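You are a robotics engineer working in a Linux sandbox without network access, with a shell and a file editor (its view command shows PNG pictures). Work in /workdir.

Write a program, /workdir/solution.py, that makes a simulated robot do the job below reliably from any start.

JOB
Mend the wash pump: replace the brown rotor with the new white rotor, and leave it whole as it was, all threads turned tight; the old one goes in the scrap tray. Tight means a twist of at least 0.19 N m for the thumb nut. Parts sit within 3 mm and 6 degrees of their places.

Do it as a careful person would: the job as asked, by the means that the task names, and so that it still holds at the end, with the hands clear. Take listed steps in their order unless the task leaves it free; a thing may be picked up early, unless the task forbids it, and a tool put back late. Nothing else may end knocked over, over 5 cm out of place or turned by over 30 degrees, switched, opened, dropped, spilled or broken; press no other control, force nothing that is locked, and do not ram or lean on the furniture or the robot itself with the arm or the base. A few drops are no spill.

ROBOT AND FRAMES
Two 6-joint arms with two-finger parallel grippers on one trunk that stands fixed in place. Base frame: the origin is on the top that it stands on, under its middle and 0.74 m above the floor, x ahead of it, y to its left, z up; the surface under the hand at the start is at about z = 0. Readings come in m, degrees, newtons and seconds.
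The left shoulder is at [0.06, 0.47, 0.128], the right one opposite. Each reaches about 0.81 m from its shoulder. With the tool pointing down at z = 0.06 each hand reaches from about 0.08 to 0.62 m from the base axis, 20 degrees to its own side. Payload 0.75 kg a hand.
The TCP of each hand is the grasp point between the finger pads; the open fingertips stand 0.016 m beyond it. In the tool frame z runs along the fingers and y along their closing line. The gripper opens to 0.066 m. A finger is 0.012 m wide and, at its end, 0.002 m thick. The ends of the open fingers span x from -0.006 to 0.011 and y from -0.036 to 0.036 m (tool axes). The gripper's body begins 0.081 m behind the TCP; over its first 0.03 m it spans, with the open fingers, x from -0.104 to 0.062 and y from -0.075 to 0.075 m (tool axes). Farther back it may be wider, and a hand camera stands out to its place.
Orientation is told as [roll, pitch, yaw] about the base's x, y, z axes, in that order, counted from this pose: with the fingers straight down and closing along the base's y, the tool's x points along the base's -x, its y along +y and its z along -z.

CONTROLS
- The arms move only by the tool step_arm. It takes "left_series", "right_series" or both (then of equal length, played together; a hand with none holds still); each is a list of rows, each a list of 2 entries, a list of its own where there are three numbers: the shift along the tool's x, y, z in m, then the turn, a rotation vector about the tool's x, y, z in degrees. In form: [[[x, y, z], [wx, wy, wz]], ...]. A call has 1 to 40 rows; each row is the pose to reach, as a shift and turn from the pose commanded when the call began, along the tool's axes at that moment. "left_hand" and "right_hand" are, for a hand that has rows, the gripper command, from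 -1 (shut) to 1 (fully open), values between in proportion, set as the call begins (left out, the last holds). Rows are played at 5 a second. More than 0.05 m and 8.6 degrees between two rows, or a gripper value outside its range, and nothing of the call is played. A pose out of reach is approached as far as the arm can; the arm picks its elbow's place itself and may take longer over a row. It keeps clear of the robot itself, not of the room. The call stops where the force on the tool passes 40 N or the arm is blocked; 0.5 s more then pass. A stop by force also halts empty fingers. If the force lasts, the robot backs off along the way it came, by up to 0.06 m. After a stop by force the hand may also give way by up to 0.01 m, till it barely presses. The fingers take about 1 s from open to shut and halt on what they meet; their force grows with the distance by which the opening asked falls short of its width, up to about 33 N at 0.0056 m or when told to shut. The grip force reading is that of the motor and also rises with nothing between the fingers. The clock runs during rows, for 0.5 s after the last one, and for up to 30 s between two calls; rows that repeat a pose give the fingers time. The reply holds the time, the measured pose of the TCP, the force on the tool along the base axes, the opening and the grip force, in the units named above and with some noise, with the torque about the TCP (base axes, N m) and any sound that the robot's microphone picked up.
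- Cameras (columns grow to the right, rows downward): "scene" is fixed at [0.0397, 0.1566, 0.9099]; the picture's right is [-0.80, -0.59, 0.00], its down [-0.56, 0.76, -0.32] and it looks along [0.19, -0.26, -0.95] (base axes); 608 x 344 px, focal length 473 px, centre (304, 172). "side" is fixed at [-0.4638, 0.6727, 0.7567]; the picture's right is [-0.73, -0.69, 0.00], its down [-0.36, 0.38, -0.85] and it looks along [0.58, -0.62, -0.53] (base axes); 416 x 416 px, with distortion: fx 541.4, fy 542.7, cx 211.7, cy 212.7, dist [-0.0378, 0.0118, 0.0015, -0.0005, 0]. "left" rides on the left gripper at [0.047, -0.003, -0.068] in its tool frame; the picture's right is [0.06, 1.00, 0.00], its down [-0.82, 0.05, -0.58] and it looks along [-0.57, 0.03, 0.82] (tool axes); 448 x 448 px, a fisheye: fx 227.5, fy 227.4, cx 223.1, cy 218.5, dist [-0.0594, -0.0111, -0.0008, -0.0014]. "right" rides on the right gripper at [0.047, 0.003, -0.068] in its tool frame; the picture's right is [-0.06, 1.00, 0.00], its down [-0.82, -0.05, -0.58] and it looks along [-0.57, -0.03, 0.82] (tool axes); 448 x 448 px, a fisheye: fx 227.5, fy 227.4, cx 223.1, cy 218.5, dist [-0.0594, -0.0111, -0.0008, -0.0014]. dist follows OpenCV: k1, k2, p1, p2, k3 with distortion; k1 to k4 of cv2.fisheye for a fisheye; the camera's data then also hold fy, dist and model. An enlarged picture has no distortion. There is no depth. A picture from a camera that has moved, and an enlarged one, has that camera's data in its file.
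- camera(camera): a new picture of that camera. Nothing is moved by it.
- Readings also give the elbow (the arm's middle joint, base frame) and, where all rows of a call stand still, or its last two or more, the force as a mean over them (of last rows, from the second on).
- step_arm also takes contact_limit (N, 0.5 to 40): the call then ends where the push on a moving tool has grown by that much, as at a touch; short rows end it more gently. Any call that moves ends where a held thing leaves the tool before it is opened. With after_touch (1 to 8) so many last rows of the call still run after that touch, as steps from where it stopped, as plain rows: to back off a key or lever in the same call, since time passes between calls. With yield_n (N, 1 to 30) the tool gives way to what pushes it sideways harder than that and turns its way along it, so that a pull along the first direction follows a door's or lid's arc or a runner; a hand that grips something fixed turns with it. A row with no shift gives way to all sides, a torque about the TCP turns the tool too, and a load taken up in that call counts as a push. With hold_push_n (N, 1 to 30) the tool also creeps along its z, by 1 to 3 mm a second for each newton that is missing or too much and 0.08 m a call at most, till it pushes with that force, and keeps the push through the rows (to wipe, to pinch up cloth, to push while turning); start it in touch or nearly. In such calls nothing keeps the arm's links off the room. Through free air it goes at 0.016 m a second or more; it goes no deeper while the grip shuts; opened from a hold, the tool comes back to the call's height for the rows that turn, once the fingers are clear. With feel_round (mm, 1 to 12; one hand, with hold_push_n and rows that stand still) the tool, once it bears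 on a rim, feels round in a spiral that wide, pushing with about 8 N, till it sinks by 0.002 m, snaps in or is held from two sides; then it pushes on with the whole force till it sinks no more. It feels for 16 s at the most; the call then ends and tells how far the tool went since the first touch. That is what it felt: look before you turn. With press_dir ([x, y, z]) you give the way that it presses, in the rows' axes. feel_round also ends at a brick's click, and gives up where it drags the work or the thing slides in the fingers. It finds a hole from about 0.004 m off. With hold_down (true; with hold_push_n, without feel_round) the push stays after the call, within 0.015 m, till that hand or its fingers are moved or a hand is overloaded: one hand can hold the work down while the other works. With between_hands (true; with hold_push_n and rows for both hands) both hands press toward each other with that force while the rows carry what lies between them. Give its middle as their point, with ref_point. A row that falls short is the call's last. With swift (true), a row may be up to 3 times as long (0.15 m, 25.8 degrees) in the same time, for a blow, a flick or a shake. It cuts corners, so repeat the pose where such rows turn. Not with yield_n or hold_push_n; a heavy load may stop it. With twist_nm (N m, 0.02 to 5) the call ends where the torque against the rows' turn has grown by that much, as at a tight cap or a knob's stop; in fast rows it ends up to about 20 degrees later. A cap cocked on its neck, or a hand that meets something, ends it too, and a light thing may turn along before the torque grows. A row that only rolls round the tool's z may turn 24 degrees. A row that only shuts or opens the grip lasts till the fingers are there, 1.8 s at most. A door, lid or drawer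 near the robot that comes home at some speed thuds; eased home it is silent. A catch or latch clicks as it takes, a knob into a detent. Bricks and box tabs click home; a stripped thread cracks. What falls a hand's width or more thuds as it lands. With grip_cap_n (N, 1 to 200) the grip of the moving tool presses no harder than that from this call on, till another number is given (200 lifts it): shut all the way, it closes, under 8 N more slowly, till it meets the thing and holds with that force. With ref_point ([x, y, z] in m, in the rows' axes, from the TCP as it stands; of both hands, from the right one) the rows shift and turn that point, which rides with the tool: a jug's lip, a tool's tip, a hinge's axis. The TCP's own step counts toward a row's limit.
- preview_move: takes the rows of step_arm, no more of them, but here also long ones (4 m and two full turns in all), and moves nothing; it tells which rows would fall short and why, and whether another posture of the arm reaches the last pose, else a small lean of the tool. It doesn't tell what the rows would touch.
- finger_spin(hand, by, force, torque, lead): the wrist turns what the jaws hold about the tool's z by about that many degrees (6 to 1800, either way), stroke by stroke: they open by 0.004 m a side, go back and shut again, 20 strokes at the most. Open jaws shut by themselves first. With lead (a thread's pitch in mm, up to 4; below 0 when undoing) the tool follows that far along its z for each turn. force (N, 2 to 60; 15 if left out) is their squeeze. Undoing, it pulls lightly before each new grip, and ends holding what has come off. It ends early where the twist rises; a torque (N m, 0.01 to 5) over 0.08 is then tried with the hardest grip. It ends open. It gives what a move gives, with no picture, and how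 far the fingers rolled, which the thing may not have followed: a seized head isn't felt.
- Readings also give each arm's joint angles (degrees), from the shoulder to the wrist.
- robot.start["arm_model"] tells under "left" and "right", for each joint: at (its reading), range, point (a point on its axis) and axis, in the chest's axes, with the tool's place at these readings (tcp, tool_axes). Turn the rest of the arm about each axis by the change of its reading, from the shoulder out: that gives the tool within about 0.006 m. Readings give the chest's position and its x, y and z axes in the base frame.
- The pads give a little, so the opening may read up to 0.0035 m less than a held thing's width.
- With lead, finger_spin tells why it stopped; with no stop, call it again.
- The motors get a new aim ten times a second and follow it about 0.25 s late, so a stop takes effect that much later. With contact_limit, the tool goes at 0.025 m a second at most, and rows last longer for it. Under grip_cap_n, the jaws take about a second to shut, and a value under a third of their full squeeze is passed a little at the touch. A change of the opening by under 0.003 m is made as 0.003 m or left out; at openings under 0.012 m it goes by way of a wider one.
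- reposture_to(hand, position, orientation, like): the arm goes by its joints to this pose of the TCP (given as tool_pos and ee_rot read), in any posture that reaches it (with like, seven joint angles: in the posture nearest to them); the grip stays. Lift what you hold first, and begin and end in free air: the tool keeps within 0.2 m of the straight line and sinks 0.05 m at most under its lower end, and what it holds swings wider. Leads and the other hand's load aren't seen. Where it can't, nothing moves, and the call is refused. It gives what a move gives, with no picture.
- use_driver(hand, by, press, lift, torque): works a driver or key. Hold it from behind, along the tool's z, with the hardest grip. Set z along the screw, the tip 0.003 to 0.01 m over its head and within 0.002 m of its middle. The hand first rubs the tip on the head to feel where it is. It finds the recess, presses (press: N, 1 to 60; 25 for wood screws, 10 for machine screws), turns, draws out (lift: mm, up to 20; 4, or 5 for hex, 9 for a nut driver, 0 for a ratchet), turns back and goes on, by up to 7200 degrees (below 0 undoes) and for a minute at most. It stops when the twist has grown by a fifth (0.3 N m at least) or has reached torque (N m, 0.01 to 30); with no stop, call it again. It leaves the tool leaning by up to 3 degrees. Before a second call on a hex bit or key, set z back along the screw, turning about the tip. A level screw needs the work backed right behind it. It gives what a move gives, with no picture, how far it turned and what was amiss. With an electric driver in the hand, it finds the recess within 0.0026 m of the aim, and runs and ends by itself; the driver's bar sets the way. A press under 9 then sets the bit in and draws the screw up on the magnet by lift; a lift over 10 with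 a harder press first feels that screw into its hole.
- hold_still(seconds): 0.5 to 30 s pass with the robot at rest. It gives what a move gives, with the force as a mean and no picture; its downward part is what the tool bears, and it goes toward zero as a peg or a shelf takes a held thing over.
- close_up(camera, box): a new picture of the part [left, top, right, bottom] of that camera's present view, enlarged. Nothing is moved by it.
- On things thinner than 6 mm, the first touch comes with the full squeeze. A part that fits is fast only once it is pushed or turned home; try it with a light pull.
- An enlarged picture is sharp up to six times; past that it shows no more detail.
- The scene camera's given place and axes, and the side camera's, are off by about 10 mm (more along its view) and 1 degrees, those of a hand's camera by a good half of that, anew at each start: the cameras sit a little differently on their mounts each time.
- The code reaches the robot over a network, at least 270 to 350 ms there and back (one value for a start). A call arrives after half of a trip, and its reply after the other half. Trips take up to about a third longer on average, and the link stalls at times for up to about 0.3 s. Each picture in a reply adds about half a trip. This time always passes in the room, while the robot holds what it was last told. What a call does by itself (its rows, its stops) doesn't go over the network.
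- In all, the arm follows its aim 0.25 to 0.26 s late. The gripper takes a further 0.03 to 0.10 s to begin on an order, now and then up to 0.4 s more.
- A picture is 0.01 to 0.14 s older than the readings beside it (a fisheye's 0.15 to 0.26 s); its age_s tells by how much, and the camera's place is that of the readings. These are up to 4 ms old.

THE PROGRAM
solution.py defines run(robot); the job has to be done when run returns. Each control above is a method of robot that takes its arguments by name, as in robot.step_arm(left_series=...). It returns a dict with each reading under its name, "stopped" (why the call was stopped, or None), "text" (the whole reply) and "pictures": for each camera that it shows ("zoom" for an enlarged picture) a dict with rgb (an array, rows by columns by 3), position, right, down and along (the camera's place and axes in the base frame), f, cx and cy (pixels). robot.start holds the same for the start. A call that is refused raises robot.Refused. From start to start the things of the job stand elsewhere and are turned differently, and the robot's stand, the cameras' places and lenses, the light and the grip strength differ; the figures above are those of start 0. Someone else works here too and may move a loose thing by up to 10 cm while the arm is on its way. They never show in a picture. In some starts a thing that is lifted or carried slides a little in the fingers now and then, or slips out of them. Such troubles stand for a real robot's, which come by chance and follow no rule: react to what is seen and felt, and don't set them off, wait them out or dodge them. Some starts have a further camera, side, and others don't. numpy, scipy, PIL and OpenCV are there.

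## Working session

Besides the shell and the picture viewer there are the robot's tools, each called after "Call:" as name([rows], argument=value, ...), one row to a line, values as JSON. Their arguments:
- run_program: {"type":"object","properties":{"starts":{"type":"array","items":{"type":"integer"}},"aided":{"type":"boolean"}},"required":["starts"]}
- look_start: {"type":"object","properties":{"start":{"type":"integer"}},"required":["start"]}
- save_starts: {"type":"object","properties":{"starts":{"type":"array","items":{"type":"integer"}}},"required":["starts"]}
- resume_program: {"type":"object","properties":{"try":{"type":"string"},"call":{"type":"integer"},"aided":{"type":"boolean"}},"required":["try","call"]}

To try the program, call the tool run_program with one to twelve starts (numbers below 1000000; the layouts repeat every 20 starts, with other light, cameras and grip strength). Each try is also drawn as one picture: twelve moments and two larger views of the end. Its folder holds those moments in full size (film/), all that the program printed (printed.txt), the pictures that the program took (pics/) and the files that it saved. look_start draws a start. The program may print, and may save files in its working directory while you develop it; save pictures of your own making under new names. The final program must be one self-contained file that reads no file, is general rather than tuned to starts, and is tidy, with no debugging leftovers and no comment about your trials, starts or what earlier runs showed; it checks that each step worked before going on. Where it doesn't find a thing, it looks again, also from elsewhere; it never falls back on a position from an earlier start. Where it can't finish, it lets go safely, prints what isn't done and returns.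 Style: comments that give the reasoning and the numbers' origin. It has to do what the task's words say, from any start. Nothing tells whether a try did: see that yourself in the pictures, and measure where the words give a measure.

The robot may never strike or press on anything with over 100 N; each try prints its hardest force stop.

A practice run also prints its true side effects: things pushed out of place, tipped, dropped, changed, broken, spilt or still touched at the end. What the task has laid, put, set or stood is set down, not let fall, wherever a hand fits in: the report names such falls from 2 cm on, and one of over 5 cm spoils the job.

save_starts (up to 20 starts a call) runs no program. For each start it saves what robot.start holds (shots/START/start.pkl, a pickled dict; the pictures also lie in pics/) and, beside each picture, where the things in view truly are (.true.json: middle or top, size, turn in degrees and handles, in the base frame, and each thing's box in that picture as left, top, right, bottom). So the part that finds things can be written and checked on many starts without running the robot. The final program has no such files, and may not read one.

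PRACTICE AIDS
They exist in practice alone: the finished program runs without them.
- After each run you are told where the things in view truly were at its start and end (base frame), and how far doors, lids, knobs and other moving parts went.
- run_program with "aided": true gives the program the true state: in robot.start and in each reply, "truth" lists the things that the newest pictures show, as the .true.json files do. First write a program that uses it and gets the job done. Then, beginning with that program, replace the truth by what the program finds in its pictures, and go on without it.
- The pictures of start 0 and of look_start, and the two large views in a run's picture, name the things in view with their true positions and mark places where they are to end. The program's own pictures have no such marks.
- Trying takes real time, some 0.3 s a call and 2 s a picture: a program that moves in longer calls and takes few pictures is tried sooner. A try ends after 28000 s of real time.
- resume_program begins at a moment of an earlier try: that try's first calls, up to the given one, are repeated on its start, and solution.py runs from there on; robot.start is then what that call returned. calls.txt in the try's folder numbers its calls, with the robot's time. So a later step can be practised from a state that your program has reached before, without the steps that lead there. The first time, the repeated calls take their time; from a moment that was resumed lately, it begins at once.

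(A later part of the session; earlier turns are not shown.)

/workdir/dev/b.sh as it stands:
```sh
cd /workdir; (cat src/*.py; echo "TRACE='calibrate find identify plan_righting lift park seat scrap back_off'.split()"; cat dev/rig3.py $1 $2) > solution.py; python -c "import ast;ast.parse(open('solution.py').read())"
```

```bash
cd /workdir && mkdir -p dev/src_v21 && cp src/*.py dev/src_v21/ && cat dev/m7.py | head -40 && (OMP_NUM_THREADS=1 timeout 550 python dev/mock.py 0 1 > /tmp/mock0.txt 2>&1 &  OMP_NUM_THREADS=1 timeout 500 python dev/m7.py 92 > /tmp/m7.txt 2>&1; wait); tail -30 /tmp/mock0.txt; cat /tmp/m7.txt
```

```text
# one fallen part, to be stood up on bare bench
exec(open('/workdir/dev/mock.py').read().split("if __name__")[0])
def case(seed):
    global W
    rng=np.random.default_rng(seed); layout=seed%20; W=World(layout,seed,0); W.roll=0.7; job=Repair(W); t=time.process_time()
    job.plate.pose=job.motor.pose=W.plate.pose; job.leaflet.pose=W.leaflet.pose; job.tray=find_tray(NS(pose=raised(W.tray.pose,500)))
    order=job.nuts+[job.housing,job.ring,job.old_rotor,job.new_rotor]; k=rng.integers(6); part=order[k]
    for p in order: p.pose=W.parts[p.name].pose
    for a in(job.left,job.right): a.learnt=True
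    for y in(-200,200): job.bench.survey(NS(pose=pose((200,y,400))))
    for a in(job.left,job.right): a.move(job.rest_pose(a))
    for p in order[:min(k,4)]:
        p.pose=W.parts[p.name].pose=upright(job.bench.free_places(p,job.parking(job.left),35)[0]); job.bench.survey(NS(pose=pose((200,200,400))))
    if k==5: job.old_rotor.pose=W.parts['brown rotor'].pose=upright(job.tray)
    job.working=job.arm_for(part,part.middle); W.fall(W.parts[part.name]); part.lose(); picks=[]
    g=job.grasp
    def grasp(arm,p,girth): g(arm,p,girth); picks.append((arm.side[0],round(girth),round(p.lean)))
    job.grasp=grasp
    class O:
        def write(s,x): x.strip() and W.say('>>',x)
    ok=True
    with contextlib.redirect_stdout(O()):
        try: job.persist(lambda:job.move_part(part,lambda p:p.stands and len(picks)>0))
        except Trouble as e: ok=False; W.say('STOP',e)
    return f'{seed} {"ok" if ok else "FAIL"} cpu {time.process_time()-t:.0f} {W.log[0]} {picks}\n'+''.join('      '+l+'\n' for l in W.log[1:] if '>>' in l or not ok or V)+''.join(f'      !! {k} {v:.1f}\n' for k,v in W.hits.items())
if __name__=='__main__':
    A=sys.argv[1:]; L=range(*map(int,A[0].split(':'))) if ':' in A[0] else [int(x) for x in A]; V=len(L)<3
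    for r in Pool(2).imap(case,L): print(r,end='',flush=True)
== (0, 100, 0.0) ok calls 460 cpu 30
== (1, 101, 0.0) ok calls 462 cpu 29
== (2, 102, 0.0) ok calls 459 cpu 29
== (3, 103, 0.0) ok calls 462 cpu 30
== (4, 104, 0.0) ok calls 455 cpu 32
== (5, 105, 0.0) ok calls 459 cpu 43
== (6, 106, 0.0) ok calls 461 cpu 36
== (7, 107, 0.0) ok calls 466 cpu 52
== (8, 108, 0.0) ok calls 458 cpu 34
== (9, 109, 0.0) ok calls 471 cpu 32
== (10, 110, 0.0) ok calls 467 cpu 49
== (11, 111, 0.0) ok calls 459 cpu 30
== (12, 112, 0.0) ok calls 461 cpu 29
== (13, 113, 0.0) ok calls 457 cpu 32
== (14, 114, 0.0) ok calls 461 cpu 33
== (15, 115, 0.0) ok calls 458 cpu 26
== (16, 116, 0.0) ok calls 469 cpu 38
== (17, 117, 0.0) ok calls 460 cpu 34
== (18, 118, 0.0) ok calls 457 cpu 26
== (19, 119, 0.0) ok calls 457 cpu 34
92 ok cpu 22 2 DROP housing [372.  81.  51.] 120 [('l', 16, 132), ('l', 29, 80)]
      36 set housing [104. 192.  29.] 87 -> 90
      65 set housing [312. 320.  28.] 35 -> 0
```

```bash
cd /workdir && OMP_NUM_THREADS=1 timeout 575 python dev/mock.py 0.25 5 > /tmp/mock1.txt 2>&1; grep -v "^   *[0-9]* \(set\|DROP\)" /tmp/mock1.txt | cut -c1-200 | tail -70
```

```text
== (0, 500, 0.25) ok calls 618 cpu 75
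   !! hit housing take_off>take>straddle -4.6
== (1, 501, 0.25) ok calls 567 cpu 44
== (2, 502, 0.25) ok calls 697 cpu 116
   !! hit block take_off>take>grasp -6.6
   !! hit block take_off>take>lift -5.6
== (3, 503, 0.25) ok calls 537 cpu 51
== (4, 504, 0.25) ok calls 455 cpu 41
== (5, 505, 0.25) ok calls 459 cpu 43
== (6, 506, 0.25) ok calls 556 cpu 42
== (7, 507, 0.25) ok calls 709 cpu 153
   !! hit plate take_off>park>set_down>release -5.1
   !! hit motor take_off>park>set_down>release -5.1
   !! hit mast take_off>park>set_down>release -5.1
   !! hit leaflet take_off>park>set_down>release -5.1
   !! hit tray take_off>park>set_down>release -5.1
   !! hit first thumb nut take_off>park>set_down>release -5.1
   !! hit second thumb nut take_off>park>set_down>release -5.1
   !! hit housing take_off>park>set_down>release -5.1
   !! hit diffuser ring take_off>park>set_down>release -5.1
   !! hit brown rotor take_off>park>set_down>release -5.1
   !! hit white rotor take_off>park>set_down>release -5.1
   !! hit block take_off>park>set_down>release -5.1
== (8, 508, 0.25) ok calls 542 cpu 42
== (9, 509, 0.25) FAIL calls 245 cpu 36
   91 >> the first thumb nut has slipped out of the fingers; trying again
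   214 >> the diffuser ring has slipped out of the fingers; trying again
   234 >> there is no room to take the diffuser ring; trying again
   238 >> there is no room to take the diffuser ring; trying again
   242 >> Stopped, since there is no room to take the diffuser ring. Not done: take off the diffuser ring, put the brown rotor in the scrap tray, put in the white rotor, put in the diffuser ring, put 
== (10, 510, 0.25) FAIL calls 235 cpu 26
   204 >> the diffuser ring has slipped out of the fingers; trying again
   224 >> there is no room to take the diffuser ring; trying again
   228 >> there is no room to take the diffuser ring; trying again
   232 >> Stopped, since there is no room to take the diffuser ring. Not done: take off the diffuser ring, put the brown rotor in the scrap tray, put in the white rotor, put in the diffuser ring, put 
== (11, 511, 0.25) ok calls 615 cpu 94
== (12, 512, 0.25) FAIL calls 120 cpu 17
   91 >> the first thumb nut has slipped out of the fingers; trying again
   110 >> there is no room to take the first thumb nut; trying again
   114 >> there is no room to take the first thumb nut; trying again
   118 >> Stopped, since there is no room to take the first thumb nut. Not done: take off the first thumb nut, take off the second thumb nut, take off the housing, take off the diffuser ring, put the 
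== (13, 513, 0.25) ok calls 518 cpu 50
== (14, 514, 0.25) ok calls 546 cpu 100
== (15, 515, 0.25) FAIL calls 196 cpu 26
   156 >> the housing has slipped out of the fingers; trying again
   182 >> the fingers have not closed on the housing; trying again
   189 >> there is no room to take the housing; trying again
   192 >> there is no room to take the housing; trying again
   195 >> Stopped, since there is no room to take the housing. Not done: take off the housing, take off the diffuser ring, put the brown rotor in the scrap tray, put in the white rotor, put in the dif
== (16, 516, 0.25) ok calls 627 cpu 108
   !! hit block take_off>take>straddle -6.0
```

```bash
cd /workdir && cat dev/mock.py && cat dev/m2.py && grep -A14 -E "^== \((9|10|12|15)," /tmp/mock1.txt | cut -c1-150
```

```text
# kinematic dry run with mocked vision: tests the planning and the recovery logic
exec(open('/workdir/dev/tools.py').read())
import traceback,time,io,contextlib
from types import SimpleNamespace as NS
from multiprocessing import Pool
W=None
def note(*a): pass
class World:
    class Refused(Exception): pass
    roll=0.5
    def __init__(s,layout,seed,p):
        s.rng=np.random.default_rng(seed); s.p=p; s.log=[]; s.calls=0; s.clock=0; s.drops=0; s.hits={}
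        s.start=pickle.load(open(f'/workdir/shots/{layout}/start.pkl','rb')); T={}
        for f in glob.glob(f'/workdir/shots/{layout}/pics/*.true.json'):
            for x in json.load(open(f))['things']: T[x['name']]=x
        T.setdefault('leaflet',dict(centre=[0.52,0.15,0],yaw=-90))
        c=lambda n:1000*np.array(T[n]['centre'])*(1,1,0)
        P=upright(c('pump motor')+(14,0,0))
        s.plate,s.motor=Plate('plate',P),Motor('motor',P); s.mast=Mast('mast',np.eye(4))
        s.leaflet=Leaflet('leaflet',upright(c('leaflet'),T['leaflet']['yaw']+90)@pose((-96.5,0,0)))
        s.trueleaf=Thing('leaflet',s.leaflet.pose); s.trueleaf.solids=[(x+15,-195,x+15,195,15,0,min(2*x,265)) for x in range(2,190,6)]
        s.tray=Thing('tray',upright(c('scrap tray'),T['scrap tray']['yaw'])); s.tray.solids=[(-73,y,73,y,2,0,30) for y in (-53,53)]+[(x,-53,x,53,2,0,30) for x in (-73,73)]
        s.parts={p.name:p for p in [Nut('first thumb nut',P@pose((0,52,90))),Nut('second thumb nut',P@pose((0,-52,90))),Housing('housing',P@pose((0,0,58))),Ring('diffuser ring',P@pose((0,0,58))),Rotor('brown rotor'),Rotor('white rotor')]}
        s.parts['brown rotor'].pose=P@pose((0,0,32)); s.parts['white rotor'].pose=upright(c('white rotor'))
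        s.block=Thing('block',upright((P[0,3]-55,-165,0),90)); s.block.solids=[(-45,y,45,y,8,0,30) for y in(-14,0,14)]
        s.bench=Bench([s.plate,s.motor,s.mast,s.trueleaf,s.tray]+list(s.parts.values()))
        if all(distances(carry(inverse(t.pose),carry(s.block.pose,s.block.skin(15))),t.solids).min()>0 for t in s.bench.things): s.bench.things.append(s.block)
        s.arms={}
        for side in('left','right'):
            ch=Chain(s.start,side); q=np.array(s.start[side+'_joint angles'])[Chain.JOINTS]
            s.arms[side]=NS(chain=ch,q=q,tool=ch.solve(q)[0],width=66.,held=None,shoulder=ch.points[1],side=side)
        s.start.update(s.reply())
    def say(s,*a): s.log.append(f'{s.calls} '+' '.join(str(x) for x in a))
    def reply(s,stopped=None,text=''):
        r=dict(stopped=stopped,text=text,clock=s.clock)
        for side,a in s.arms.items():
            r.update({side+'_tool_pos':a.tool[:3,3]/1000,side+'_ee_rot':Rotation.from_matrix(a.tool[:3,:3]@FINGERS_DOWN).as_euler('xyz',degrees=True),side+'_joint angles':np.insert(a.q,2,0),side+'_width':a.width/1000,side+'_torque':[0,0,getattr(a,'twist',0.1)]})
        return r
    def stud(s,p):
        l=carry(inverse(s.plate.pose),p.pose[:3,3]); return isinstance(p,Nut) and min(length(l[:2]-(0,y)) for y in STUDS)<2 and l[2]<97
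    def rest(s,p,xy,tilt,yaw):
        if isinstance(p,Housing) and tilt==90: axes=turn([0,0,yaw])@turn([0,-90,0])
        elif isinstance(p,Housing) and tilt==120: axes=turn([0,0,yaw])@turn([0,s.rng.choice([-120,120]),0])
        else: axes=turn([0,0,yaw])@turn([tilt,0,0])
        l=carry(inverse(s.tray.pose),np.r_[xy,0]); z=4*(abs(l[0])<73 and abs(l[1])<53)
        p.pose=pose(np.r_[xy-axes[:2,2]*p.height/2,z-(p.skin()@axes[2]).min()],axes)
    def free(s,p): return all(distances(carry(inverse(t.pose),carry(p.pose,p.skin(-0.3))),t.solids).min()>0 for t in s.bench.things if t is not p) and distances(carry(inverse(s.plate.pose),p.middle[None]*(1,1,0)),s.plate.solids)[0]>0
    def fall(s,p):
        at=p.middle[:2]; s.drops+=1
        for k in range(500):
            s.rest(p,at+s.rng.normal(0,45+k/4,2),s.rng.choice(p.rests),s.rng.uniform(0,360))
            if s.free(p): break
        if s.rng.random()<s.roll:
            way=turn([0,0,s.rng.uniform(0,360)])[0]
            for k in range(60):
                old=p.pose; p.pose=shifted(old,2*way)
                if not s.free(p) or p.middle[0]<-120: p.pose=old; break
        s.say('DROP',p.name,p.middle.round(),round(tilt_of(p.pose)))
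    def step_arm(s,**k):
        s.calls+=1; side='left' if 'left_series' in k else 'right'; a=s.arms[side]; rows=k[side+'_series']; text=''
        assert 1<=len(rows)<=40
        where=[f.name for f in traceback.extract_stack() if f.filename.endswith(('60_job.py','70_mend.py')) and f.name not in('run','persist','move_part','put')]
        if side+'_hand' in k:
            w=33*(k[side+'_hand']+1)
            if w==0 and not a.held:
                w0=a.width; a.width=0
                ys=np.arange(-33,33.1,0.25); pads=np.array([(3,y,z) for z in (TIP-2,TIP-6,TIP-10) for y in ys]); best=0
                for p in s.parts.values():
                    if p.name in('diffuser ring','brown rotor','white rotor') and p.pose[2,3]>30 and any(q is not p and not isinstance(q,Nut) and q.radius!=17 and q.name<'z' and q.pose[2,3]>50 and length((q.pose-p.pose)[:2,3])<3 and (q.name=='housing' or p.radius==17) for q in s.parts.values()): continue
                    inside=(distances(carry(inverse(p.pose)@a.tool,pads),p.solids)<0)&(np.abs(pads[:,1])<w0/2+1)
                    if inside.sum()>best: best=inside.sum(); got=p; span=np.ptp(pads[inside,1])
                if best>10: p=got; a.held=p; p.grip=inverse(a.tool)@p.pose; a.width=span-0.8; a.z0=a.tool[2,3]; a.slip=s.rng.random()<s.p and s.drops<3
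            elif w>0:
                a.width=w; p=a.held; a.held=None
                if p is not None and p.pose[2,3]<28 or p is not None and tilt_of(p.pose)>10:
                    t=tilt_of(p.pose); low=carry(p.pose,p.skin())[:,2].min(); n=min(p.rests,key=lambda r:abs(r-t)+(0 if r else 15))
                    if low>12: s.say('LET FALL',p.name,low)
                    yaw=yaw_of(p.pose) if t<10 else np.degrees(np.arctan2(p.pose[0,2],-p.pose[1,2]))
                    if isinstance(p,Housing) and n: yaw=yaw_of(p.pose)
                    s.rest(p,p.middle[:2],n,yaw); s.say('set',p.name,p.middle.round(),round(t),'->',n)
                elif p is not None and not s.stud(p): p.pose[2,3]=max(p.pose[2,3],p.seat)
        t0=a.tool; last=np.eye(4)
        for i,(sh,ro) in enumerate(rows):
            n=nudge(np.r_[1000*np.array(sh),ro]); d=six_of(inverse(last)@n); last=n; s.clock+=0.2
            if length(d[:3])>50 or length(d[3:])>(24 if length(d[3:5])<1e-6 else 8.6): raise s.Refused(f'row {d}')
            q,miss=a.chain.angles_for(t0@n,a.q)
            if miss>0.5: text='out of reach'; s.hits['reach '+'>'.join(where)]=miss
            old=a.tool; a.q=q; a.tool=a.chain.solve(q)[0]; p=a.held
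            if p is not None and s.stud(p) and where[-1] in('stroke','tighten'):
                z=p.pose[2,3]-d[5]/360; a.twist=0.1+max(0,90-z)*360*0.012; p.pose[2,3]=min(z,96); p.grip=inverse(a.tool)@p.pose
                if z<90-0.03 and 'twist_nm' in k: return s.reply('twist')
            elif p is not None:
                p.pose=a.tool@p.grip
                if a.slip and a.tool[2,3]>a.z0+20: a.held=None; a.width=0; s.fall(p); return s.reply('held thing left the tool')
            if length(d)>4 or i==len(rows)-1:
                for t in s.bench.things:
                    if t is p or t not in(s.mast,s.trueleaf) and a.tool[2,3]>190: continue
                    load=carry(p.grip,p.skin()) if p is not None and where[-1] in('travel',) else None
                    r=Bench.room(NS(heights=s.bench.heights,known=lambda ig:[t]),a,a.tool,a.width,(),load)
                    if r<-4.5: key=f'hit {t.name} '+'>'.join(where); s.hits[key]=min(r,s.hits.get(key,0))
        return s.reply(None,text)
    def truemap(s):
        m=np.zeros(GRID.shape[:2],bool)
        l=carry(inverse(s.tray.pose),GRID); m|=(np.abs(l[...,0])<78)&(np.abs(l[...,1])<58)
        for t in s.bench.things:
            near=np.linalg.norm(GRID-t.pose[:3,3]*(1,1,0),axis=-1)<t.span+60
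            for z in(4,12,25): m[near]|=distances(carry(inverse(t.pose),GRID[near]+z*UP),t.solids)<1
        return m
def _picture(self,points=None): W.calls+=1; return NS(pose=self.tool@self.mount())
Arm.picture=_picture
def _sight(self,arm,thing,slack,reach=25,depths=(0,),least=0.5):
    W.calls+=1; t=W.parts.get(thing.name)
    if t is None: return True
    if length(t.middle-thing.middle)>15 or t.pose[:3,2]@thing.pose[:3,2]<0.9: return False
    thing.pose=t.pose.copy(); return True
Crew.sight=_sight
def _see_plate(self,arm,guess=None): W.calls+=1; arm.learnt=True; return True
Crew.see_plate=_see_plate
def _scene(self): self.leaflet.pose=W.leaflet.pose; return NS(pose=pose((40,150,910)))
Crew.scene_picture=_scene
best_fit=lambda *a,**k:NS(share=1,view=a[2])
find_pump=lambda p:W.plate.pose
find_tray=lambda p:W.tray.pose[:3,3]+4*UP if length((p.pose-W.tray.pose)[:2,3])<0.8*p.pose[2,3] else None
def _survey(self,picture):
    eye=picture.pose[:3,3]; seen=np.linalg.norm(GRID-eye,axis=-1)<1.45*eye[2]; plain=~W.truemap()
    shown=~self.hides(GRID[seen],eye,margin=5)
    self.bare[seen],self.clutter[seen]=shown&plain[seen],shown&~plain[seen]
    self.heights=30.0*cv2.morphologyEx(self.clutter.astype(np.uint8),cv2.MORPH_OPEN,np.ones((2,2),np.uint8))
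Bench.survey=_survey
def spots_like(picture,part,tops):
    c=carry(W.parts[part.name].pose,part.heart*UP); c[2]=part.heart
    return c[None] if length((picture.pose[:3,3]-c)[:2])<(0.9 if picture.pose[2,3]>250 else 1.5)*picture.pose[2,3] else np.zeros((0,3))
likely_poses=lambda picture,part,spot,sup:[W.parts[part.name].pose]
def _judge(self,arm,picture,part,guesses):
    t=W.parts[part.name]; return [NS(pose=t.pose.copy(),share=float(length((g-t.pose)[:3,3])<12),colour=1,worth=1 if length((g-t.pose)[:3,3])<12 else -9,count=50) for g in guesses]
Repair.judge=_judge
import functools
_hp=hand_points; _hpc=functools.lru_cache(None)(_hp); hand_points=lambda w:_hpc(round(w))
WIGGLE=WIGGLE[-8:]*0
Arm.tool_at=lambda s,q,e=None:s.chain.solve(q)[0]
_af=Chain.angles_for
Chain.angles_for=lambda s,t,q,f=None:_af(s,t,q)
_hid=hidden
def hidden(points,eye,solids,beyond=False):
    out=np.zeros(len(points),bool); ray=points[:,:2]-eye[:2]; n=(ray**2).sum(1)+1e-9
    for so in solids:
        c=np.array([so[0]+so[2],so[1]+so[3]])/2; R=np.hypot(so[2]-so[0],so[3]-so[1])/2+so[4]
        t=np.clip(ray@(c-eye[:2])/n,np.clip((eye[2]-so[6])/(eye[2]-points[:,2]+1e-9),0,1),1); k=(((eye[:2]+t[:,None]*ray-c)**2).sum(1)<R*R)&~out
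        if k.any(): out[k]=_hid(points[k],eye,[so])
    return out
def one(a):
    global W
    W=World(*a); t=time.process_time(); out=io.StringIO()
    class O:
        def write(s,x): x.strip() and W.say('>>',x)
    with contextlib.redirect_stdout(O()):
        try: run(W)
        except Exception: W.say(traceback.format_exc())
    ok='mended' in W.log[-1]
    L=W.log if (not ok or V) else [l for l in W.log if 'DROP' in l or '>>' in l and 'slipped' not in l and 'left the tool' not in l and 'mended' not in l]
    return f'== {a} {"ok" if ok else "FAIL"} calls {W.calls} cpu {time.process_time()-t:.0f}\n'+''.join('   '+l+'\n' for l in L)+''.join(f'   !! {k} {v:.1f}\n' for k,v in W.hits.items())
if __name__=='__main__':
    p=float(sys.argv[1]); seed=int(sys.argv[2]); L=[int(x) for x in sys.argv[3:]] or range(20); V=len(L)<3
    for r in Pool(2).imap(one,[(l,seed*100+l,p) for l in L]): print(r,end='',flush=True)
exec(open('/workdir/dev/mock.py').read().split("if __name__")[0])
V=True
_tr=Crew.travel
def tr(self,arm,target):
    try: _tr(self,arm,target)
    except Trouble as e:
        W.say('TRAVEL',arm.side,six_of(arm.tool).round(),round(arm.wound(arm.tool)),round(self.room(arm,arm.tool),1),'->',target[:3,3].round(),round(arm.wound(target)),round(tilt_of(target)),round(self.room(arm,target),1),[f.name for f in traceback.extract_stack()][-6:],arm.held and arm.held.name, 'plate',self.plate.pose[:3,3],'wr',self.new_rotor.pose[:3,3] if self.new_rotor.pose is not None else None)
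        b=self.bench; pickle.dump((arm.tool,target),open('/tmp/tr.pkl','wb'))
        for t in b.known([arm.held]):
            W.say('   ',t.name,[round(Bench.room(NS(heights=b.heights,known=lambda ig:[t]),arm,raised(x,h),arm.width,(),None)) for x in (arm.tool,target) for h in (0,30,60,100,150)])
        raise
Crew.travel=tr
print(one((int(sys.argv[1]),int(sys.argv[2])*100+int(sys.argv[1]),float(sys.argv[3]))))
== (9, 509, 0.25) FAIL calls 245 cpu 36
   91 DROP first thumb nut [172.  86.   7.] 0
   91 >> the first thumb nut has slipped out of the fingers; trying again
   165 set second thumb nut [ 152. -240.    7.] 0 -> 0
   194 set housing [200. 192.  28.] 0 -> 0
   214 DROP diffuser ring [69.  2. 23.] 90
   214 >> the diffuser ring has slipped out of the fingers; trying again
   234 >> there is no room to take the diffuser ring; trying again
   238 >> there is no room to take the diffuser ring; trying again
   242 >> Stopped, since there is no room to take the diffuser ring. Not done: take off the diffuser ring, put the brown rotor in the scrap tray, put 
== (10, 510, 0.25) FAIL calls 235 cpu 26
   101 set first thumb nut [248. 192.   7.] 0 -> 0
   156 set second thumb nut [248. 256.   7.] 0 -> 0
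   184 set housing [136. 192.  28.] 0 -> 0
   204 DROP diffuser ring [309. -76.  23.] 90
   204 >> the diffuser ring has slipped out of the fingers; trying again
   224 >> there is no room to take the diffuser ring; trying again
   228 >> there is no room to take the diffuser ring; trying again
   232 >> Stopped, since there is no room to take the diffuser ring. Not done: take off the diffuser ring, put the brown rotor in the scrap tray, put 
== (11, 511, 0.25) ok calls 615 cpu 94
   183 DROP diffuser ring [231. 228.  13.] 180
   291 DROP brown rotor [295. 239.  23.] 180
   325 DROP brown rotor [300. 238.  23.] 0
== (12, 512, 0.25) FAIL calls 120 cpu 17
   91 DROP first thumb nut [374. 174.  12.] 90
   91 >> the first thumb nut has slipped out of the fingers; trying again
   110 >> there is no room to take the first thumb nut; trying again
   114 >> there is no room to take the first thumb nut; trying again
   118 >> Stopped, since there is no room to take the first thumb nut. Not done: take off the first thumb nut, take off the second thumb nut, take off
== (13, 513, 0.25) ok calls 518 cpu 50
   156 DROP housing [249. -15.  29.] 90
== (14, 514, 0.25) ok calls 546 cpu 100
   175 DROP housing [409. 227.  29.] 90
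   330 DROP diffuser ring [527. 347.  12.] 0
   352 DROP diffuser ring [613. 327.  12.] 0
== (15, 515, 0.25) FAIL calls 196 cpu 26
   80 set first thumb nut [248. 256.   7.] 0 -> 0
   136 set second thumb nut [200. 208.   7.] 0 -> 0
   156 DROP housing [364. 121.  27.] 120
   156 >> the housing has slipped out of the fingers; trying again
   182 >> the fingers have not closed on the housing; trying again
   183 set housing [364. 121.  27.] 120 -> 120
   189 >> there is no room to take the housing; trying again
   192 >> there is no room to take the housing; trying again
   195 >> Stopped, since there is no room to take the housing. Not done: take off the housing, take off the diffuser ring, put the brown rotor in the 
== (16, 516, 0.25) ok calls 627 cpu 108
   150 DROP second thumb nut [270. -10.   7.] 180
   247 DROP second thumb nut [ 167. -408.   12.] 90
   391 DROP white rotor [-124.  -37.   23.] 0
   !! hit block take_off>take>straddle -6.0
```

```bash
cd /workdir && sh dev/b.sh dev/exp_slip.py && cat dev/rig3.py
```

```text
# ---- development rig ----
import pickle,time,traceback
np.set_printoptions(precision=2,suppress=True,linewidth=200)
LOG=[]; FITS=[]
_call=Link.call
def _logged(self,name,**k):
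    if not LOG: LOG.append(('start',{},self.robot.start))
    t=time.time(); r=_call(self,name,**k); LOG.append((name,k,dict(r,real=time.time()-t)))
    if r.get('stopped'): note('STOP',name,r['stopped'])
    for l in r['text'].split('\n'):
        if 'sound' in l or 'heard' in l: note('SOUND',l)
    return r
Link.call=_logged
import sys
NOTES=open('notes.txt','w')
_print=print
def print(*a,**k): _print(*a,file=NOTES,flush=True); _print(*a) if not str(a[0]).startswith('#') else None
def note(*a): print(f'#{len(LOG)-1}',*[np.round(x,2) if isinstance(x,(float,np.floating)) else x for x in a])
_picture=Arm.picture
def _pic(self,points=None):
    p=_picture(self,points); p.n=len(LOG)-1; LOG[-1][2]['note']=dict(camera=p.pose,mount=self.mount(),width=self.width,side=self.side,grey=self.grey,fits=[]); return p
Arm.picture=_pic
_fit=Crew.fit
def _f(self,arm,picture,thing,guess,*a,**k):
    f=_fit(self,arm,picture,thing,guess,*a,**k)
    if hasattr(f,'rows'): LOG[picture.n][2]['note']['fits'].append(dict(name=thing.name,view=f.view,rows=f.rows,matched=f.matched,share=f.share,pose=f.pose,guess=guess,plate=self.plate.pose,held=arm.held is thing))
    return f
Crew.fit=_f
def _trace(cls,name):
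    f=getattr(cls,name)
    def g(self,*a,**k):
        note(f't={self.link.readings["clock"]:.0f}',name,*[getattr(x,'name',getattr(x,'side','')) for x in a]); return f(self,*a,**k)
    setattr(cls,name,g)
for _n in TRACE: _trace(Repair,_n)
_init=Repair.__init__
def _i(self,robot): _init(self,robot); JOB.append(self)
JOB=[]; Repair.__init__=_i
_run=run
def run(robot):
    t=time.time()
    try: _run(robot)
    finally:
        print('real',round(time.time()-t),'cpu',round(time.process_time()))
        b=JOB[0].bench; LOG[0][2]['bench']=dict(bare=b.bare,clutter=b.clutter,heights=b.heights)
        pickle.dump(LOG,open('log.pkl','wb'))

# snapshots
import io,zlib,base64
class _P(pickle.Pickler):
    def persistent_id(s,o):
        if isinstance(o,type) and globals().get(o.__name__) is o and o.__name__!='partial' and o.__module__==Link.__module__: return o.__name__
        if isinstance(o,Link): return 'link'
        if isinstance(o,np.ndarray) and o.shape==(448,448,3) or isinstance(o,np.ndarray) and o.shape==(448,448,4): return 'none'
def _snap(job):
    b=io.BytesIO(); _P(b).dump(job.__dict__); return base64.b64encode(zlib.compress(b.getvalue())).decode()
def _restore(job,text):
    class U(pickle.Unpickler):
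        def persistent_load(s,i): return job.link if i=='link' else None if i=='none' else globals()[i]
    job.__dict__.update(U(io.BytesIO(zlib.decompress(base64.b64decode(text)))).load())
SNAPS=[]; RESUME=None; STOP=None; OFFSET=0
_steps=Repair.steps
def _st(self):
    first=0
    if RESUME:
        first=RESUME[0]; _restore(self,RESUME[1]); now=self.link.readings
        for k,r in SINCE:
            self.link.readings=r; arm=self.left if 'left_series' in k else self.right; row=k[arm.side+'_series'][-1]
            arm.aim=arm.reported() if r['stopped'] else arm.aim@nudge(np.r_[1000*np.array(row[0]),row[1]])
        self.link.readings=now
        if 'experiment' in globals(): return [('experiment',lambda:experiment(self) or True)]
    def wrap(i,name,f):
        def g():
            if not SNAPS or SNAPS[-1][0]!=i: SNAPS.append((i,OFFSET+max(0,len(LOG)-1),_snap(self))); note(f't={self.link.readings["clock"]:.0f} STEP {i}',name)
            return f()
        return g
    return [(name,wrap(i,name,f)) for i,(name,f) in enumerate(_steps(self))][first:STOP]
Repair.steps=_st
_run2=run
def run(robot):
    if RESUME:
        st=dict(robot.start if 'left_tool_pos' in robot.start else robot.hold_still(seconds=0.5)); st.update(FIRST); 
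        class R:
            start=st; Refused=robot.Refused
            def __getattr__(s,n): return getattr(robot,n)
        r=R()
    try: _run2(r if RESUME else robot)
    finally: pickle.dump((SNAPS,{k:LOG[0][2][k] for k in ('pictures','arm_model','chest position')}),open('snaps.pkl','wb'))

def true(name,near=None):
    for _,_,r in LOG[::-1]:
        t=r.get('truth')
        if t:
            T=[x for x in (t['things'] if isinstance(t,dict) else t) if name in x['name'] and 'centre' in x]
            if near is not None: T=[x for x in T if abs(1000*x['centre'][1]-near)<30]
            if T: return f"{np.rint(1000*np.array(T[0]['centre'])).astype(int)} y{T[0]['yaw']:.0f} t{T[0]['tilt']}"
```

Call:
run_program(starts=[60,61,62,63,65,67,69,70,72,74,75,76], aided=true)

```text
start 60: the program ran to its end; ended at 1920 s after 591 calls; force stops 0; side effects: none; picture: runs/021_start60/film.png
truly, at the start (base frame, m): pump motor middle [0.156, 0.03, 0.055], turned -90.0 degrees; white rotor middle [0.29, 0.13, 0.023], turned -134.0 degrees; diffuser ring middle [0.17, 0.03, 0.071], turned -90.0 degrees; pump housing middle [0.186, 0.03, 0.086], turned -90.0 degrees; thumb nut middle [0.17, 0.082, 0.097], turned -90.0 degrees; thumb nut middle [0.17, -0.022, 0.097], turned -90.0 degrees; brown rotor middle [0.17, 0.03, 0.055], turned -90.0 degrees; scrap top [0.274, -0.157, 0.004], turned -77.0 degrees; scrap tray middle [0.274, -0.157, 0.015], turned -77.0 degrees; leaflet middle [0.496, -0.004, 0.133], turned -81.0 degrees
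truly, at the end (base frame, m): pump motor middle [0.156, 0.03, 0.055], turned -90.0 degrees; white rotor middle [0.29, 0.13, 0.023], turned -134.0 degrees; diffuser ring middle [0.213, 0.265, 0.013], turned -90.0 degrees; pump housing middle [0.085, 0.2, 0.028], turned -90.0 degrees; thumb nut middle [0.182, 0.201, 0.007], turned 84.0 degrees; thumb nut middle [0.246, 0.199, 0.007], turned 21.0 degrees; brown rotor middle [0.167, 0.045, 0.073], turned -137.0 degrees; scrap top [0.274, -0.157, 0.004], turned -77.0 degrees; scrap tray middle [0.274, -0.157, 0.015], turned -77.0 degrees
injected slip housingtop; trying again
injected slip brown rotortop; trying again
the brown rotor is nowhere to be seen; trying again
the brown rotor is nowhere to be seen; trying again
Stopped, since the brown rotor is nowhere to be seen. Not done: put the brown rotor in the scrap tray, put in the white rotor, put in the diffuser ring, put in the housing, screw on the first thumb nut, screw on the second thumb nut, check that the first thumb nut is tight, take the hands away.
real 2164 cpu 538

start 61: the program ran to its end; ended at 2023 s after 696 calls; force stops 0; side effects: none; picture: runs/021_start61/film.png
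truly, at the start (base frame, m): pump motor middle [0.206, 0.03, 0.055], turned -90.0 degrees; white rotor middle [0.155, -0.1, 0.023], turned -164.0 degrees; diffuser ring middle [0.22, 0.03, 0.071], turned -90.0 degrees; pump housing middle [0.236, 0.03, 0.086], turned -90.0 degrees; thumb nut middle [0.22, 0.082, 0.097], turned -90.0 degrees; thumb nut middle [0.22, -0.022, 0.097], turned -90.0 degrees; brown rotor middle [0.22, 0.03, 0.055], turned -90.0 degrees; scrap top [0.335, -0.171, 0.004], turned -96.0 degrees; scrap tray middle [0.335, -0.171, 0.015], turned -96.0 degrees; leaflet middle [0.594, -0.086, 0.133], turned -83.0 degrees
truly, at the end (base frame, m): pump motor middle [0.206, 0.03, 0.055], turned -91.0 degrees; white rotor middle [0.221, 0.03, 0.055], turned -138.0 degrees; pump housing middle [0.236, 0.029, 0.086], turned -91.0 degrees; thumb nut middle [0.221, 0.082, 0.097], turned 151.0 degrees; thumb nut middle [0.219, -0.022, 0.097], turned 150.0 degrees; brown rotor middle [0.337, -0.172, 0.027], turned -118.0 degrees; scrap top [0.335, -0.171, 0.004], turned -96.0 degrees; scrap tray middle [0.335, -0.171, 0.015], turned -96.0 degrees
injected slip housingcarry; trying again
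injected slip white rotortop; trying again
the second thumb nut is no longer where it was; trying again
The pump is mended; twist on the nuts: 0.43 N m and 0.35 N m
real 2185 cpu 108

start 62: the program ran to its end; ended at 1732 s after 630 calls; force stops 0; side effects: none; picture: runs/021_start62/film.png
truly, at the start (base frame, m): pump motor middle [0.156, 0.08, 0.055], turned -90.0 degrees; white rotor middle [0.076, 0.204, 0.023], turned -120.0 degrees; diffuser ring middle [0.17, 0.08, 0.071], turned -90.0 degrees; pump housing middle [0.186, 0.08, 0.086], turned -90.0 degrees; thumb nut middle [0.17, 0.132, 0.097], turned -90.0 degrees; thumb nut middle [0.17, 0.028, 0.097], turned -90.0 degrees; brown rotor middle [0.17, 0.08, 0.055], turned -90.0 degrees; scrap top [0.23, -0.181, 0.004], turned -82.0 degrees; leaflet middle [0.456, -0.013, 0.133], turned -83.0 degrees; scrap tray middle [0.23, -0.181, 0.015], turned -82.0 degrees
truly, at the end (base frame, m): pump motor middle [0.156, 0.08, 0.055], turned -91.0 degrees; white rotor middle [0.171, 0.08, 0.055], turned -116.0 degrees; pump housing middle [0.186, 0.079, 0.086], turned -91.0 degrees; thumb nut middle [0.171, 0.132, 0.097], turned 12.0 degrees; thumb nut middle [0.169, 0.028, 0.097], turned -162.0 degrees; brown rotor middle [0.238, -0.18, 0.027], turned -133.0 degrees; scrap top [0.23, -0.181, 0.004], turned -82.0 degrees; scrap tray middle [0.23, -0.181, 0.015], turned -82.0 degrees
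injected slip housingtop; trying again
injected slip brown rotorcarry; trying again
injected slip white rotorcarry; trying again
The pump is mended; twist on the nuts: 0.39 N m and 0.31 N m
real 1876 cpu 84

start 63: the program ran to its end; ended at 1972 s after 720 calls; force stops 0; side effects: none; picture: runs/021_start63/film.png
truly, at the start (base frame, m): pump motor middle [0.206, 0.08, 0.055], turned -90.0 degrees; white rotor middle [0.095, 0.059, 0.023], turned 41.0 degrees; diffuser ring middle [0.22, 0.08, 0.071], turned -90.0 degrees; pump housing middle [0.236, 0.08, 0.086], turned -90.0 degrees; thumb nut middle [0.22, 0.132, 0.097], turned -90.0 degrees; thumb nut middle [0.22, 0.028, 0.097], turned -90.0 degrees; brown rotor middle [0.22, 0.08, 0.055], turned -90.0 degrees; scrap top [0.355, -0.044, 0.004], turned -111.0 degrees; scrap tray middle [0.355, -0.044, 0.015], turned -111.0 degrees; leaflet middle [0.569, 0.14, 0.133], turned -93.0 degrees
truly, at the end (base frame, m): pump motor middle [0.206, 0.08, 0.055], turned -91.0 degrees; white rotor middle [0.22, 0.079, 0.055], turned 48.0 degrees; pump housing middle [0.235, 0.079, 0.086], turned -91.0 degrees; thumb nut middle [0.221, 0.132, 0.097], turned 29.0 degrees; thumb nut middle [0.219, 0.028, 0.097], turned 145.0 degrees; brown rotor middle [0.347, -0.046, 0.027], turned -112.0 degrees; scrap top [0.355, -0.044, 0.004], turned -111.0 degrees; leaflet middle [0.569, 0.14, 0.133], turned -93.0 degrees
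injected slip second thumb nuttop; trying again
the fingers have lost the second thumb nut; trying again
the second thumb nut does not come free; trying again
the second thumb nut has slipped out of the fingers; trying again
injected slip white rotortop; trying again
The pump is mended; twist on the nuts: 0.33 N m and 0.33 N m
real 2207 cpu 121

start 65: the program ran to its end; ended at 2137 s after 719 calls; force stops 0; side effects: none; picture: runs/021_start65/film.png
truly, at the start (base frame, m): pump motor middle [0.256, 0.08, 0.055], turned -90.0 degrees; white rotor middle [0.209, -0.045, 0.023], turned -46.0 degrees; diffuser ring middle [0.27, 0.08, 0.071], turned -90.0 degrees; pump housing middle [0.286, 0.08, 0.086], turned -90.0 degrees; thumb nut middle [0.27, 0.132, 0.097], turned -90.0 degrees; thumb nut middle [0.27, 0.028, 0.097], turned -90.0 degrees; brown rotor middle [0.27, 0.08, 0.055], turned -90.0 degrees; scrap top [0.31, -0.131, 0.004], turned -95.0 degrees; scrap tray middle [0.31, -0.131, 0.015], turned -95.0 degrees; leaflet middle [0.559, -0.042, 0.133], turned -100.0 degrees
truly, at the end (base frame, m): pump motor middle [0.256, 0.08, 0.055], turned -91.0 degrees; white rotor middle [0.271, 0.081, 0.055], turned -57.0 degrees; diffuser ring middle [0.271, 0.079, 0.071], turned -91.0 degrees; pump housing middle [0.286, 0.08, 0.086], turned -91.0 degrees; thumb nut middle [0.271, 0.132, 0.097], turned 8.0 degrees; thumb nut middle [0.269, 0.028, 0.097], turned -177.0 degrees; brown rotor middle [0.311, -0.129, 0.027], turned -111.0 degrees; scrap top [0.31, -0.131, 0.004], turned -95.0 degrees; scrap tray middle [0.31, -0.131, 0.015], turned -95.0 degrees
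the housing has slipped out of the fingers; trying again
the first thumb nut has slipped out of the fingers; trying again
The pump is mended; twist on the nuts: 0.30 N m and 0.33 N m
real 2284 cpu 171

start 67: the program ran to its end; ended at 1976 s after 662 calls; force stops 0; side effects: none; picture: runs/021_start67/film.png
truly, at the start (base frame, m): pump motor middle [0.256, 0.03, 0.055], turned -90.0 degrees; white rotor middle [0.069, -0.113, 0.023], turned 151.0 degrees; diffuser ring middle [0.27, 0.03, 0.071], turned -90.0 degrees; pump housing middle [0.286, 0.03, 0.086], turned -90.0 degrees; thumb nut middle [0.27, 0.082, 0.097], turned -90.0 degrees; thumb nut middle [0.27, -0.022, 0.097], turned -90.0 degrees; brown rotor middle [0.27, 0.03, 0.055], turned -90.0 degrees; scrap top [0.429, -0.148, 0.004], turned -96.0 degrees; scrap tray middle [0.429, -0.148, 0.015], turned -96.0 degrees; leaflet middle [0.642, 0.013, 0.133], turned -83.0 degrees
truly, at the end (base frame, m): pump motor middle [0.256, 0.03, 0.055], turned -91.0 degrees; white rotor middle [0.271, 0.03, 0.055], turned 160.0 degrees; pump housing middle [0.285, 0.03, 0.086], turned -91.0 degrees; thumb nut middle [0.271, 0.082, 0.097], turned 54.0 degrees; thumb nut middle [0.269, -0.022, 0.097], turned -140.0 degrees; brown rotor middle [0.429, -0.149, 0.027], turned -154.0 degrees; scrap top [0.429, -0.148, 0.004], turned -96.0 degrees; scrap tray middle [0.429, -0.148, 0.015], turned -96.0 degrees
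injected slip housingtop; trying again
injected slip brown rotorcarry; trying again
The pump is mended; twist on the nuts: 0.31 N m and 0.30 N m
real 2106 cpu 97

start 69: the program ran to its end; ended at 2148 s after 722 calls; force stops 0; side effects: none; picture: runs/021_start69/film.png
truly, at the start (base frame, m): pump motor middle [0.156, -0.02, 0.055], turned -90.0 degrees; white rotor middle [0.274, -0.123, 0.023], turned -96.0 degrees; pump housing middle [0.186, -0.02, 0.086], turned -90.0 degrees; thumb nut middle [0.17, 0.032, 0.097], turned -90.0 degrees; thumb nut middle [0.17, -0.072, 0.097], turned -90.0 degrees; scrap top [0.235, -0.247, 0.004], turned -86.0 degrees; leaflet middle [0.457, -0.06, 0.133], turned -77.0 degrees; scrap tray middle [0.235, -0.247, 0.015], turned -86.0 degrees
truly, at the end (base frame, m): pump motor middle [0.156, -0.02, 0.055], turned -91.0 degrees; white rotor middle [0.171, -0.02, 0.055], turned -73.0 degrees; pump housing middle [0.186, -0.021, 0.086], turned -91.0 degrees; thumb nut middle [0.171, 0.032, 0.097], turned -167.0 degrees; thumb nut middle [0.169, -0.072, 0.097], turned 74.0 degrees; brown rotor middle [0.234, -0.24, 0.027], turned -73.0 degrees; scrap top [0.235, -0.247, 0.004], turned -86.0 degrees; scrap tray middle [0.235, -0.247, 0.015], turned -86.0 degrees
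injected slip brown rotorcarry; trying again
injected slip white rotortop; trying again
The pump is mended; twist on the nuts: 0.32 N m and 0.30 N m
real 2241 cpu 100

start 70: the program ran to its end; ended at 2322 s after 773 calls; force stops 0; side effects: none; picture: runs/021_start70/film.png
truly, at the start (base frame, m): pump motor middle [0.256, 0.03, 0.055], turned -90.0 degrees; white rotor middle [0.069, -0.068, 0.023], turned -33.0 degrees; diffuser ring middle [0.27, 0.03, 0.071], turned -90.0 degrees; pump housing middle [0.286, 0.03, 0.086], turned -90.0 degrees; thumb nut middle [0.27, 0.082, 0.097], turned -90.0 degrees; thumb nut middle [0.27, -0.022, 0.097], turned -90.0 degrees; brown rotor middle [0.27, 0.03, 0.055], turned -90.0 degrees; scrap top [0.358, -0.138, 0.004], turned 13.0 degrees; scrap tray middle [0.358, -0.138, 0.015], turned 13.0 degrees; leaflet middle [0.588, 0.079, 0.133], turned -98.0 degrees
truly, at the end (base frame, m): pump motor middle [0.256, 0.03, 0.055], turned -91.0 degrees; white rotor middle [0.27, 0.03, 0.055], turned -81.0 degrees; diffuser ring middle [0.269, 0.029, 0.071], turned -91.0 degrees; pump housing middle [0.286, 0.029, 0.086], turned -91.0 degrees; thumb nut middle [0.271, 0.082, 0.097], turned 136.0 degrees; thumb nut middle [0.269, -0.022, 0.097], turned -91.0 degrees; brown rotor middle [0.382, -0.186, 0.027], turned 133.0 degrees; scrap top [0.37, -0.146, 0.004], turned 16.0 degrees; scrap tray middle [0.37, -0.146, 0.015], turned 16.0 degrees
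injected slip brown rotorcarry; trying again
injected slip white rotortop; trying again
The pump is mended; twist on the nuts: 0.45 N m and 0.36 N m
real 2343 cpu 153

start 72: the program ran to its end; ended at 2095 s after 684 calls; force stops 0; side effects: none; picture: runs/021_start72/film.png
truly, at the start (base frame, m): pump motor middle [0.206, 0.03, 0.055], turned -90.0 degrees; white rotor middle [0.305, -0.065, 0.023], turned 40.0 degrees; diffuser ring middle [0.22, 0.03, 0.071], turned -90.0 degrees; pump housing middle [0.236, 0.03, 0.086], turned -90.0 degrees; thumb nut middle [0.22, 0.082, 0.097], turned -90.0 degrees; thumb nut middle [0.22, -0.022, 0.097], turned -90.0 degrees; brown rotor middle [0.22, 0.03, 0.055], turned -90.0 degrees; scrap top [0.27, -0.21, 0.004], turned -97.0 degrees; leaflet middle [0.477, 0.014, 0.133], turned -90.0 degrees; scrap tray middle [0.27, -0.21, 0.015], turned -97.0 degrees
truly, at the end (base frame, m): pump motor middle [0.206, 0.03, 0.055], turned -91.0 degrees; white rotor middle [0.22, 0.03, 0.055], turned 50.0 degrees; pump housing middle [0.236, 0.03, 0.086], turned -91.0 degrees; thumb nut middle [0.221, 0.082, 0.097], turned 142.0 degrees; thumb nut middle [0.219, -0.022, 0.097], turned -151.0 degrees; brown rotor middle [0.285, -0.208, 0.027], turned -111.0 degrees; scrap top [0.27, -0.211, 0.004], turned -97.0 degrees; scrap tray middle [0.27, -0.211, 0.015], turned -97.0 degrees
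injected slip brown rotorcarry; trying again
the white rotor is no longer where it was; trying again
The pump is mended; twist on the nuts: 0.33 N m and 0.32 N m
real 2219 cpu 116

start 74: the program ran to its end; ended at 1595 s after 550 calls; force stops 0; side effects: none; picture: runs/021_start74/film.png
truly, at the start (base frame, m): pump motor middle [0.256, 0.13, 0.055], turned -90.0 degrees; white rotor middle [0.102, -0.04, 0.023], turned -34.0 degrees; diffuser ring middle [0.27, 0.13, 0.071], turned -90.0 degrees; pump housing middle [0.286, 0.13, 0.086], turned -90.0 degrees; thumb nut middle [0.27, 0.182, 0.097], turned -90.0 degrees; thumb nut middle [0.27, 0.078, 0.097], turned -90.0 degrees; scrap top [0.364, -0.123, 0.004], turned -101.0 degrees; scrap tray middle [0.364, -0.123, 0.015], turned -101.0 degrees; leaflet middle [0.608, 0.014, 0.133], turned -80.0 degrees
truly, at the end (base frame, m): pump motor middle [0.256, 0.13, 0.055], turned -91.0 degrees; white rotor middle [0.271, 0.13, 0.055], turned -49.0 degrees; pump housing middle [0.287, 0.129, 0.086], turned -91.0 degrees; thumb nut middle [0.271, 0.182, 0.097], turned -173.0 degrees; thumb nut middle [0.269, 0.078, 0.097], turned 180.0 degrees; brown rotor middle [0.363, -0.119, 0.027], turned -113.0 degrees; scrap top [0.364, -0.123, 0.004], turned -101.0 degrees; scrap tray middle [0.364, -0.123, 0.015], turned -101.0 degrees
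injected slip first thumb nuttop; trying again
The pump is mended; twist on the nuts: 0.32 N m and 0.30 N m
real 1834 cpu 97

start 75: the program ran to its end; ended at 2508 s after 865 calls; force stops 0; side effects: none; picture: runs/021_start75/film.png
truly, at the start (base frame, m): pump motor middle [0.256, 0.08, 0.055], turned -90.0 degrees; white rotor middle [0.124, 0.066, 0.023], turned -78.0 degrees; diffuser ring middle [0.27, 0.08, 0.071], turned -90.0 degrees; pump housing middle [0.286, 0.08, 0.086], turned -90.0 degrees; thumb nut middle [0.27, 0.132, 0.097], turned -90.0 degrees; thumb nut middle [0.27, 0.028, 0.097], turned -90.0 degrees; scrap top [0.348, -0.119, 0.004], turned -69.0 degrees; scrap tray middle [0.348, -0.119, 0.015], turned -69.0 degrees; leaflet middle [0.584, 0.179, 0.133], turned -85.0 degrees
truly, at the end (base frame, m): pump motor middle [0.256, 0.08, 0.055], turned -91.0 degrees; white rotor middle [0.27, 0.079, 0.055], turned -90.0 degrees; pump housing middle [0.286, 0.08, 0.086], turned -91.0 degrees; thumb nut middle [0.271, 0.132, 0.097], turned 140.0 degrees; thumb nut middle [0.269, 0.028, 0.097], turned -173.0 degrees; brown rotor middle [0.345, -0.115, 0.027], turned -98.0 degrees; scrap top [0.348, -0.119, 0.004], turned -69.0 degrees; scrap tray middle [0.348, -0.119, 0.015], turned -69.0 degrees; leaflet middle [0.584, 0.179, 0.133], turned -85.0 degrees
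injected slip first thumb nuttop; trying again
the first thumb nut does not come free; trying again
the left arm was stopped: stopped in row 9 (left hand): the arm was blocked (arm near the robot's body); the commanded pose is now the measured one; trying again
the left arm was stopped: stopped in row 2 (left hand): the arm was blocked (hand on the robot's body); the commanded pose is now the measured one; trying again
the first thumb nut is nowhere to be seen; trying again
injected slip brown rotortop; trying again
injected slip white rotortop; trying again
the white rotor is no longer where it was; trying again
The pump is mended; twist on the nuts: 0.35 N m and 0.33 N m
real 2641 cpu 341

start 76: the program ran to its end; ended at 2041 s after 685 calls; force stops 0; side effects: none; picture: runs/021_start76/film.png
truly, at the start (base frame, m): pump motor middle [0.156, 0.03, 0.055], turned -90.0 degrees; white rotor middle [-0.073, -0.117, 0.023], turned -5.0 degrees; diffuser ring middle [0.17, 0.03, 0.071], turned -90.0 degrees; pump housing middle [0.186, 0.03, 0.086], turned -90.0 degrees; thumb nut middle [0.17, 0.082, 0.097], turned -90.0 degrees; thumb nut middle [0.17, -0.022, 0.097], turned -90.0 degrees; brown rotor middle [0.17, 0.03, 0.055], turned -90.0 degrees; scrap top [0.262, -0.177, 0.004], turned -109.0 degrees; leaflet middle [0.52, 0.047, 0.133], turned -99.0 degrees; scrap tray middle [0.262, -0.177, 0.015], turned -109.0 degrees
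truly, at the end (base frame, m): pump motor middle [0.156, 0.03, 0.055], turned -91.0 degrees; white rotor middle [0.17, 0.031, 0.055], turned -90.0 degrees; diffuser ring middle [0.169, 0.031, 0.071], turned -91.0 degrees; pump housing middle [0.186, 0.029, 0.086], turned -91.0 degrees; thumb nut middle [0.171, 0.082, 0.097], turned 85.0 degrees; thumb nut middle [0.169, -0.022, 0.097], turned 106.0 degrees; brown rotor middle [0.261, -0.172, 0.027], turned -112.0 degrees; scrap top [0.262, -0.177, 0.004], turned -109.0 degrees; scrap tray middle [0.262, -0.177, 0.015], turned -109.0 degrees
injected slip first thumb nutcarry; trying again
the housing has slipped out of the fingers; trying again
injected slip white rotortop; trying again
The pump is mended; twist on the nuts: 0.34 N m and 0.31 N m
real 2215 cpu 174
```

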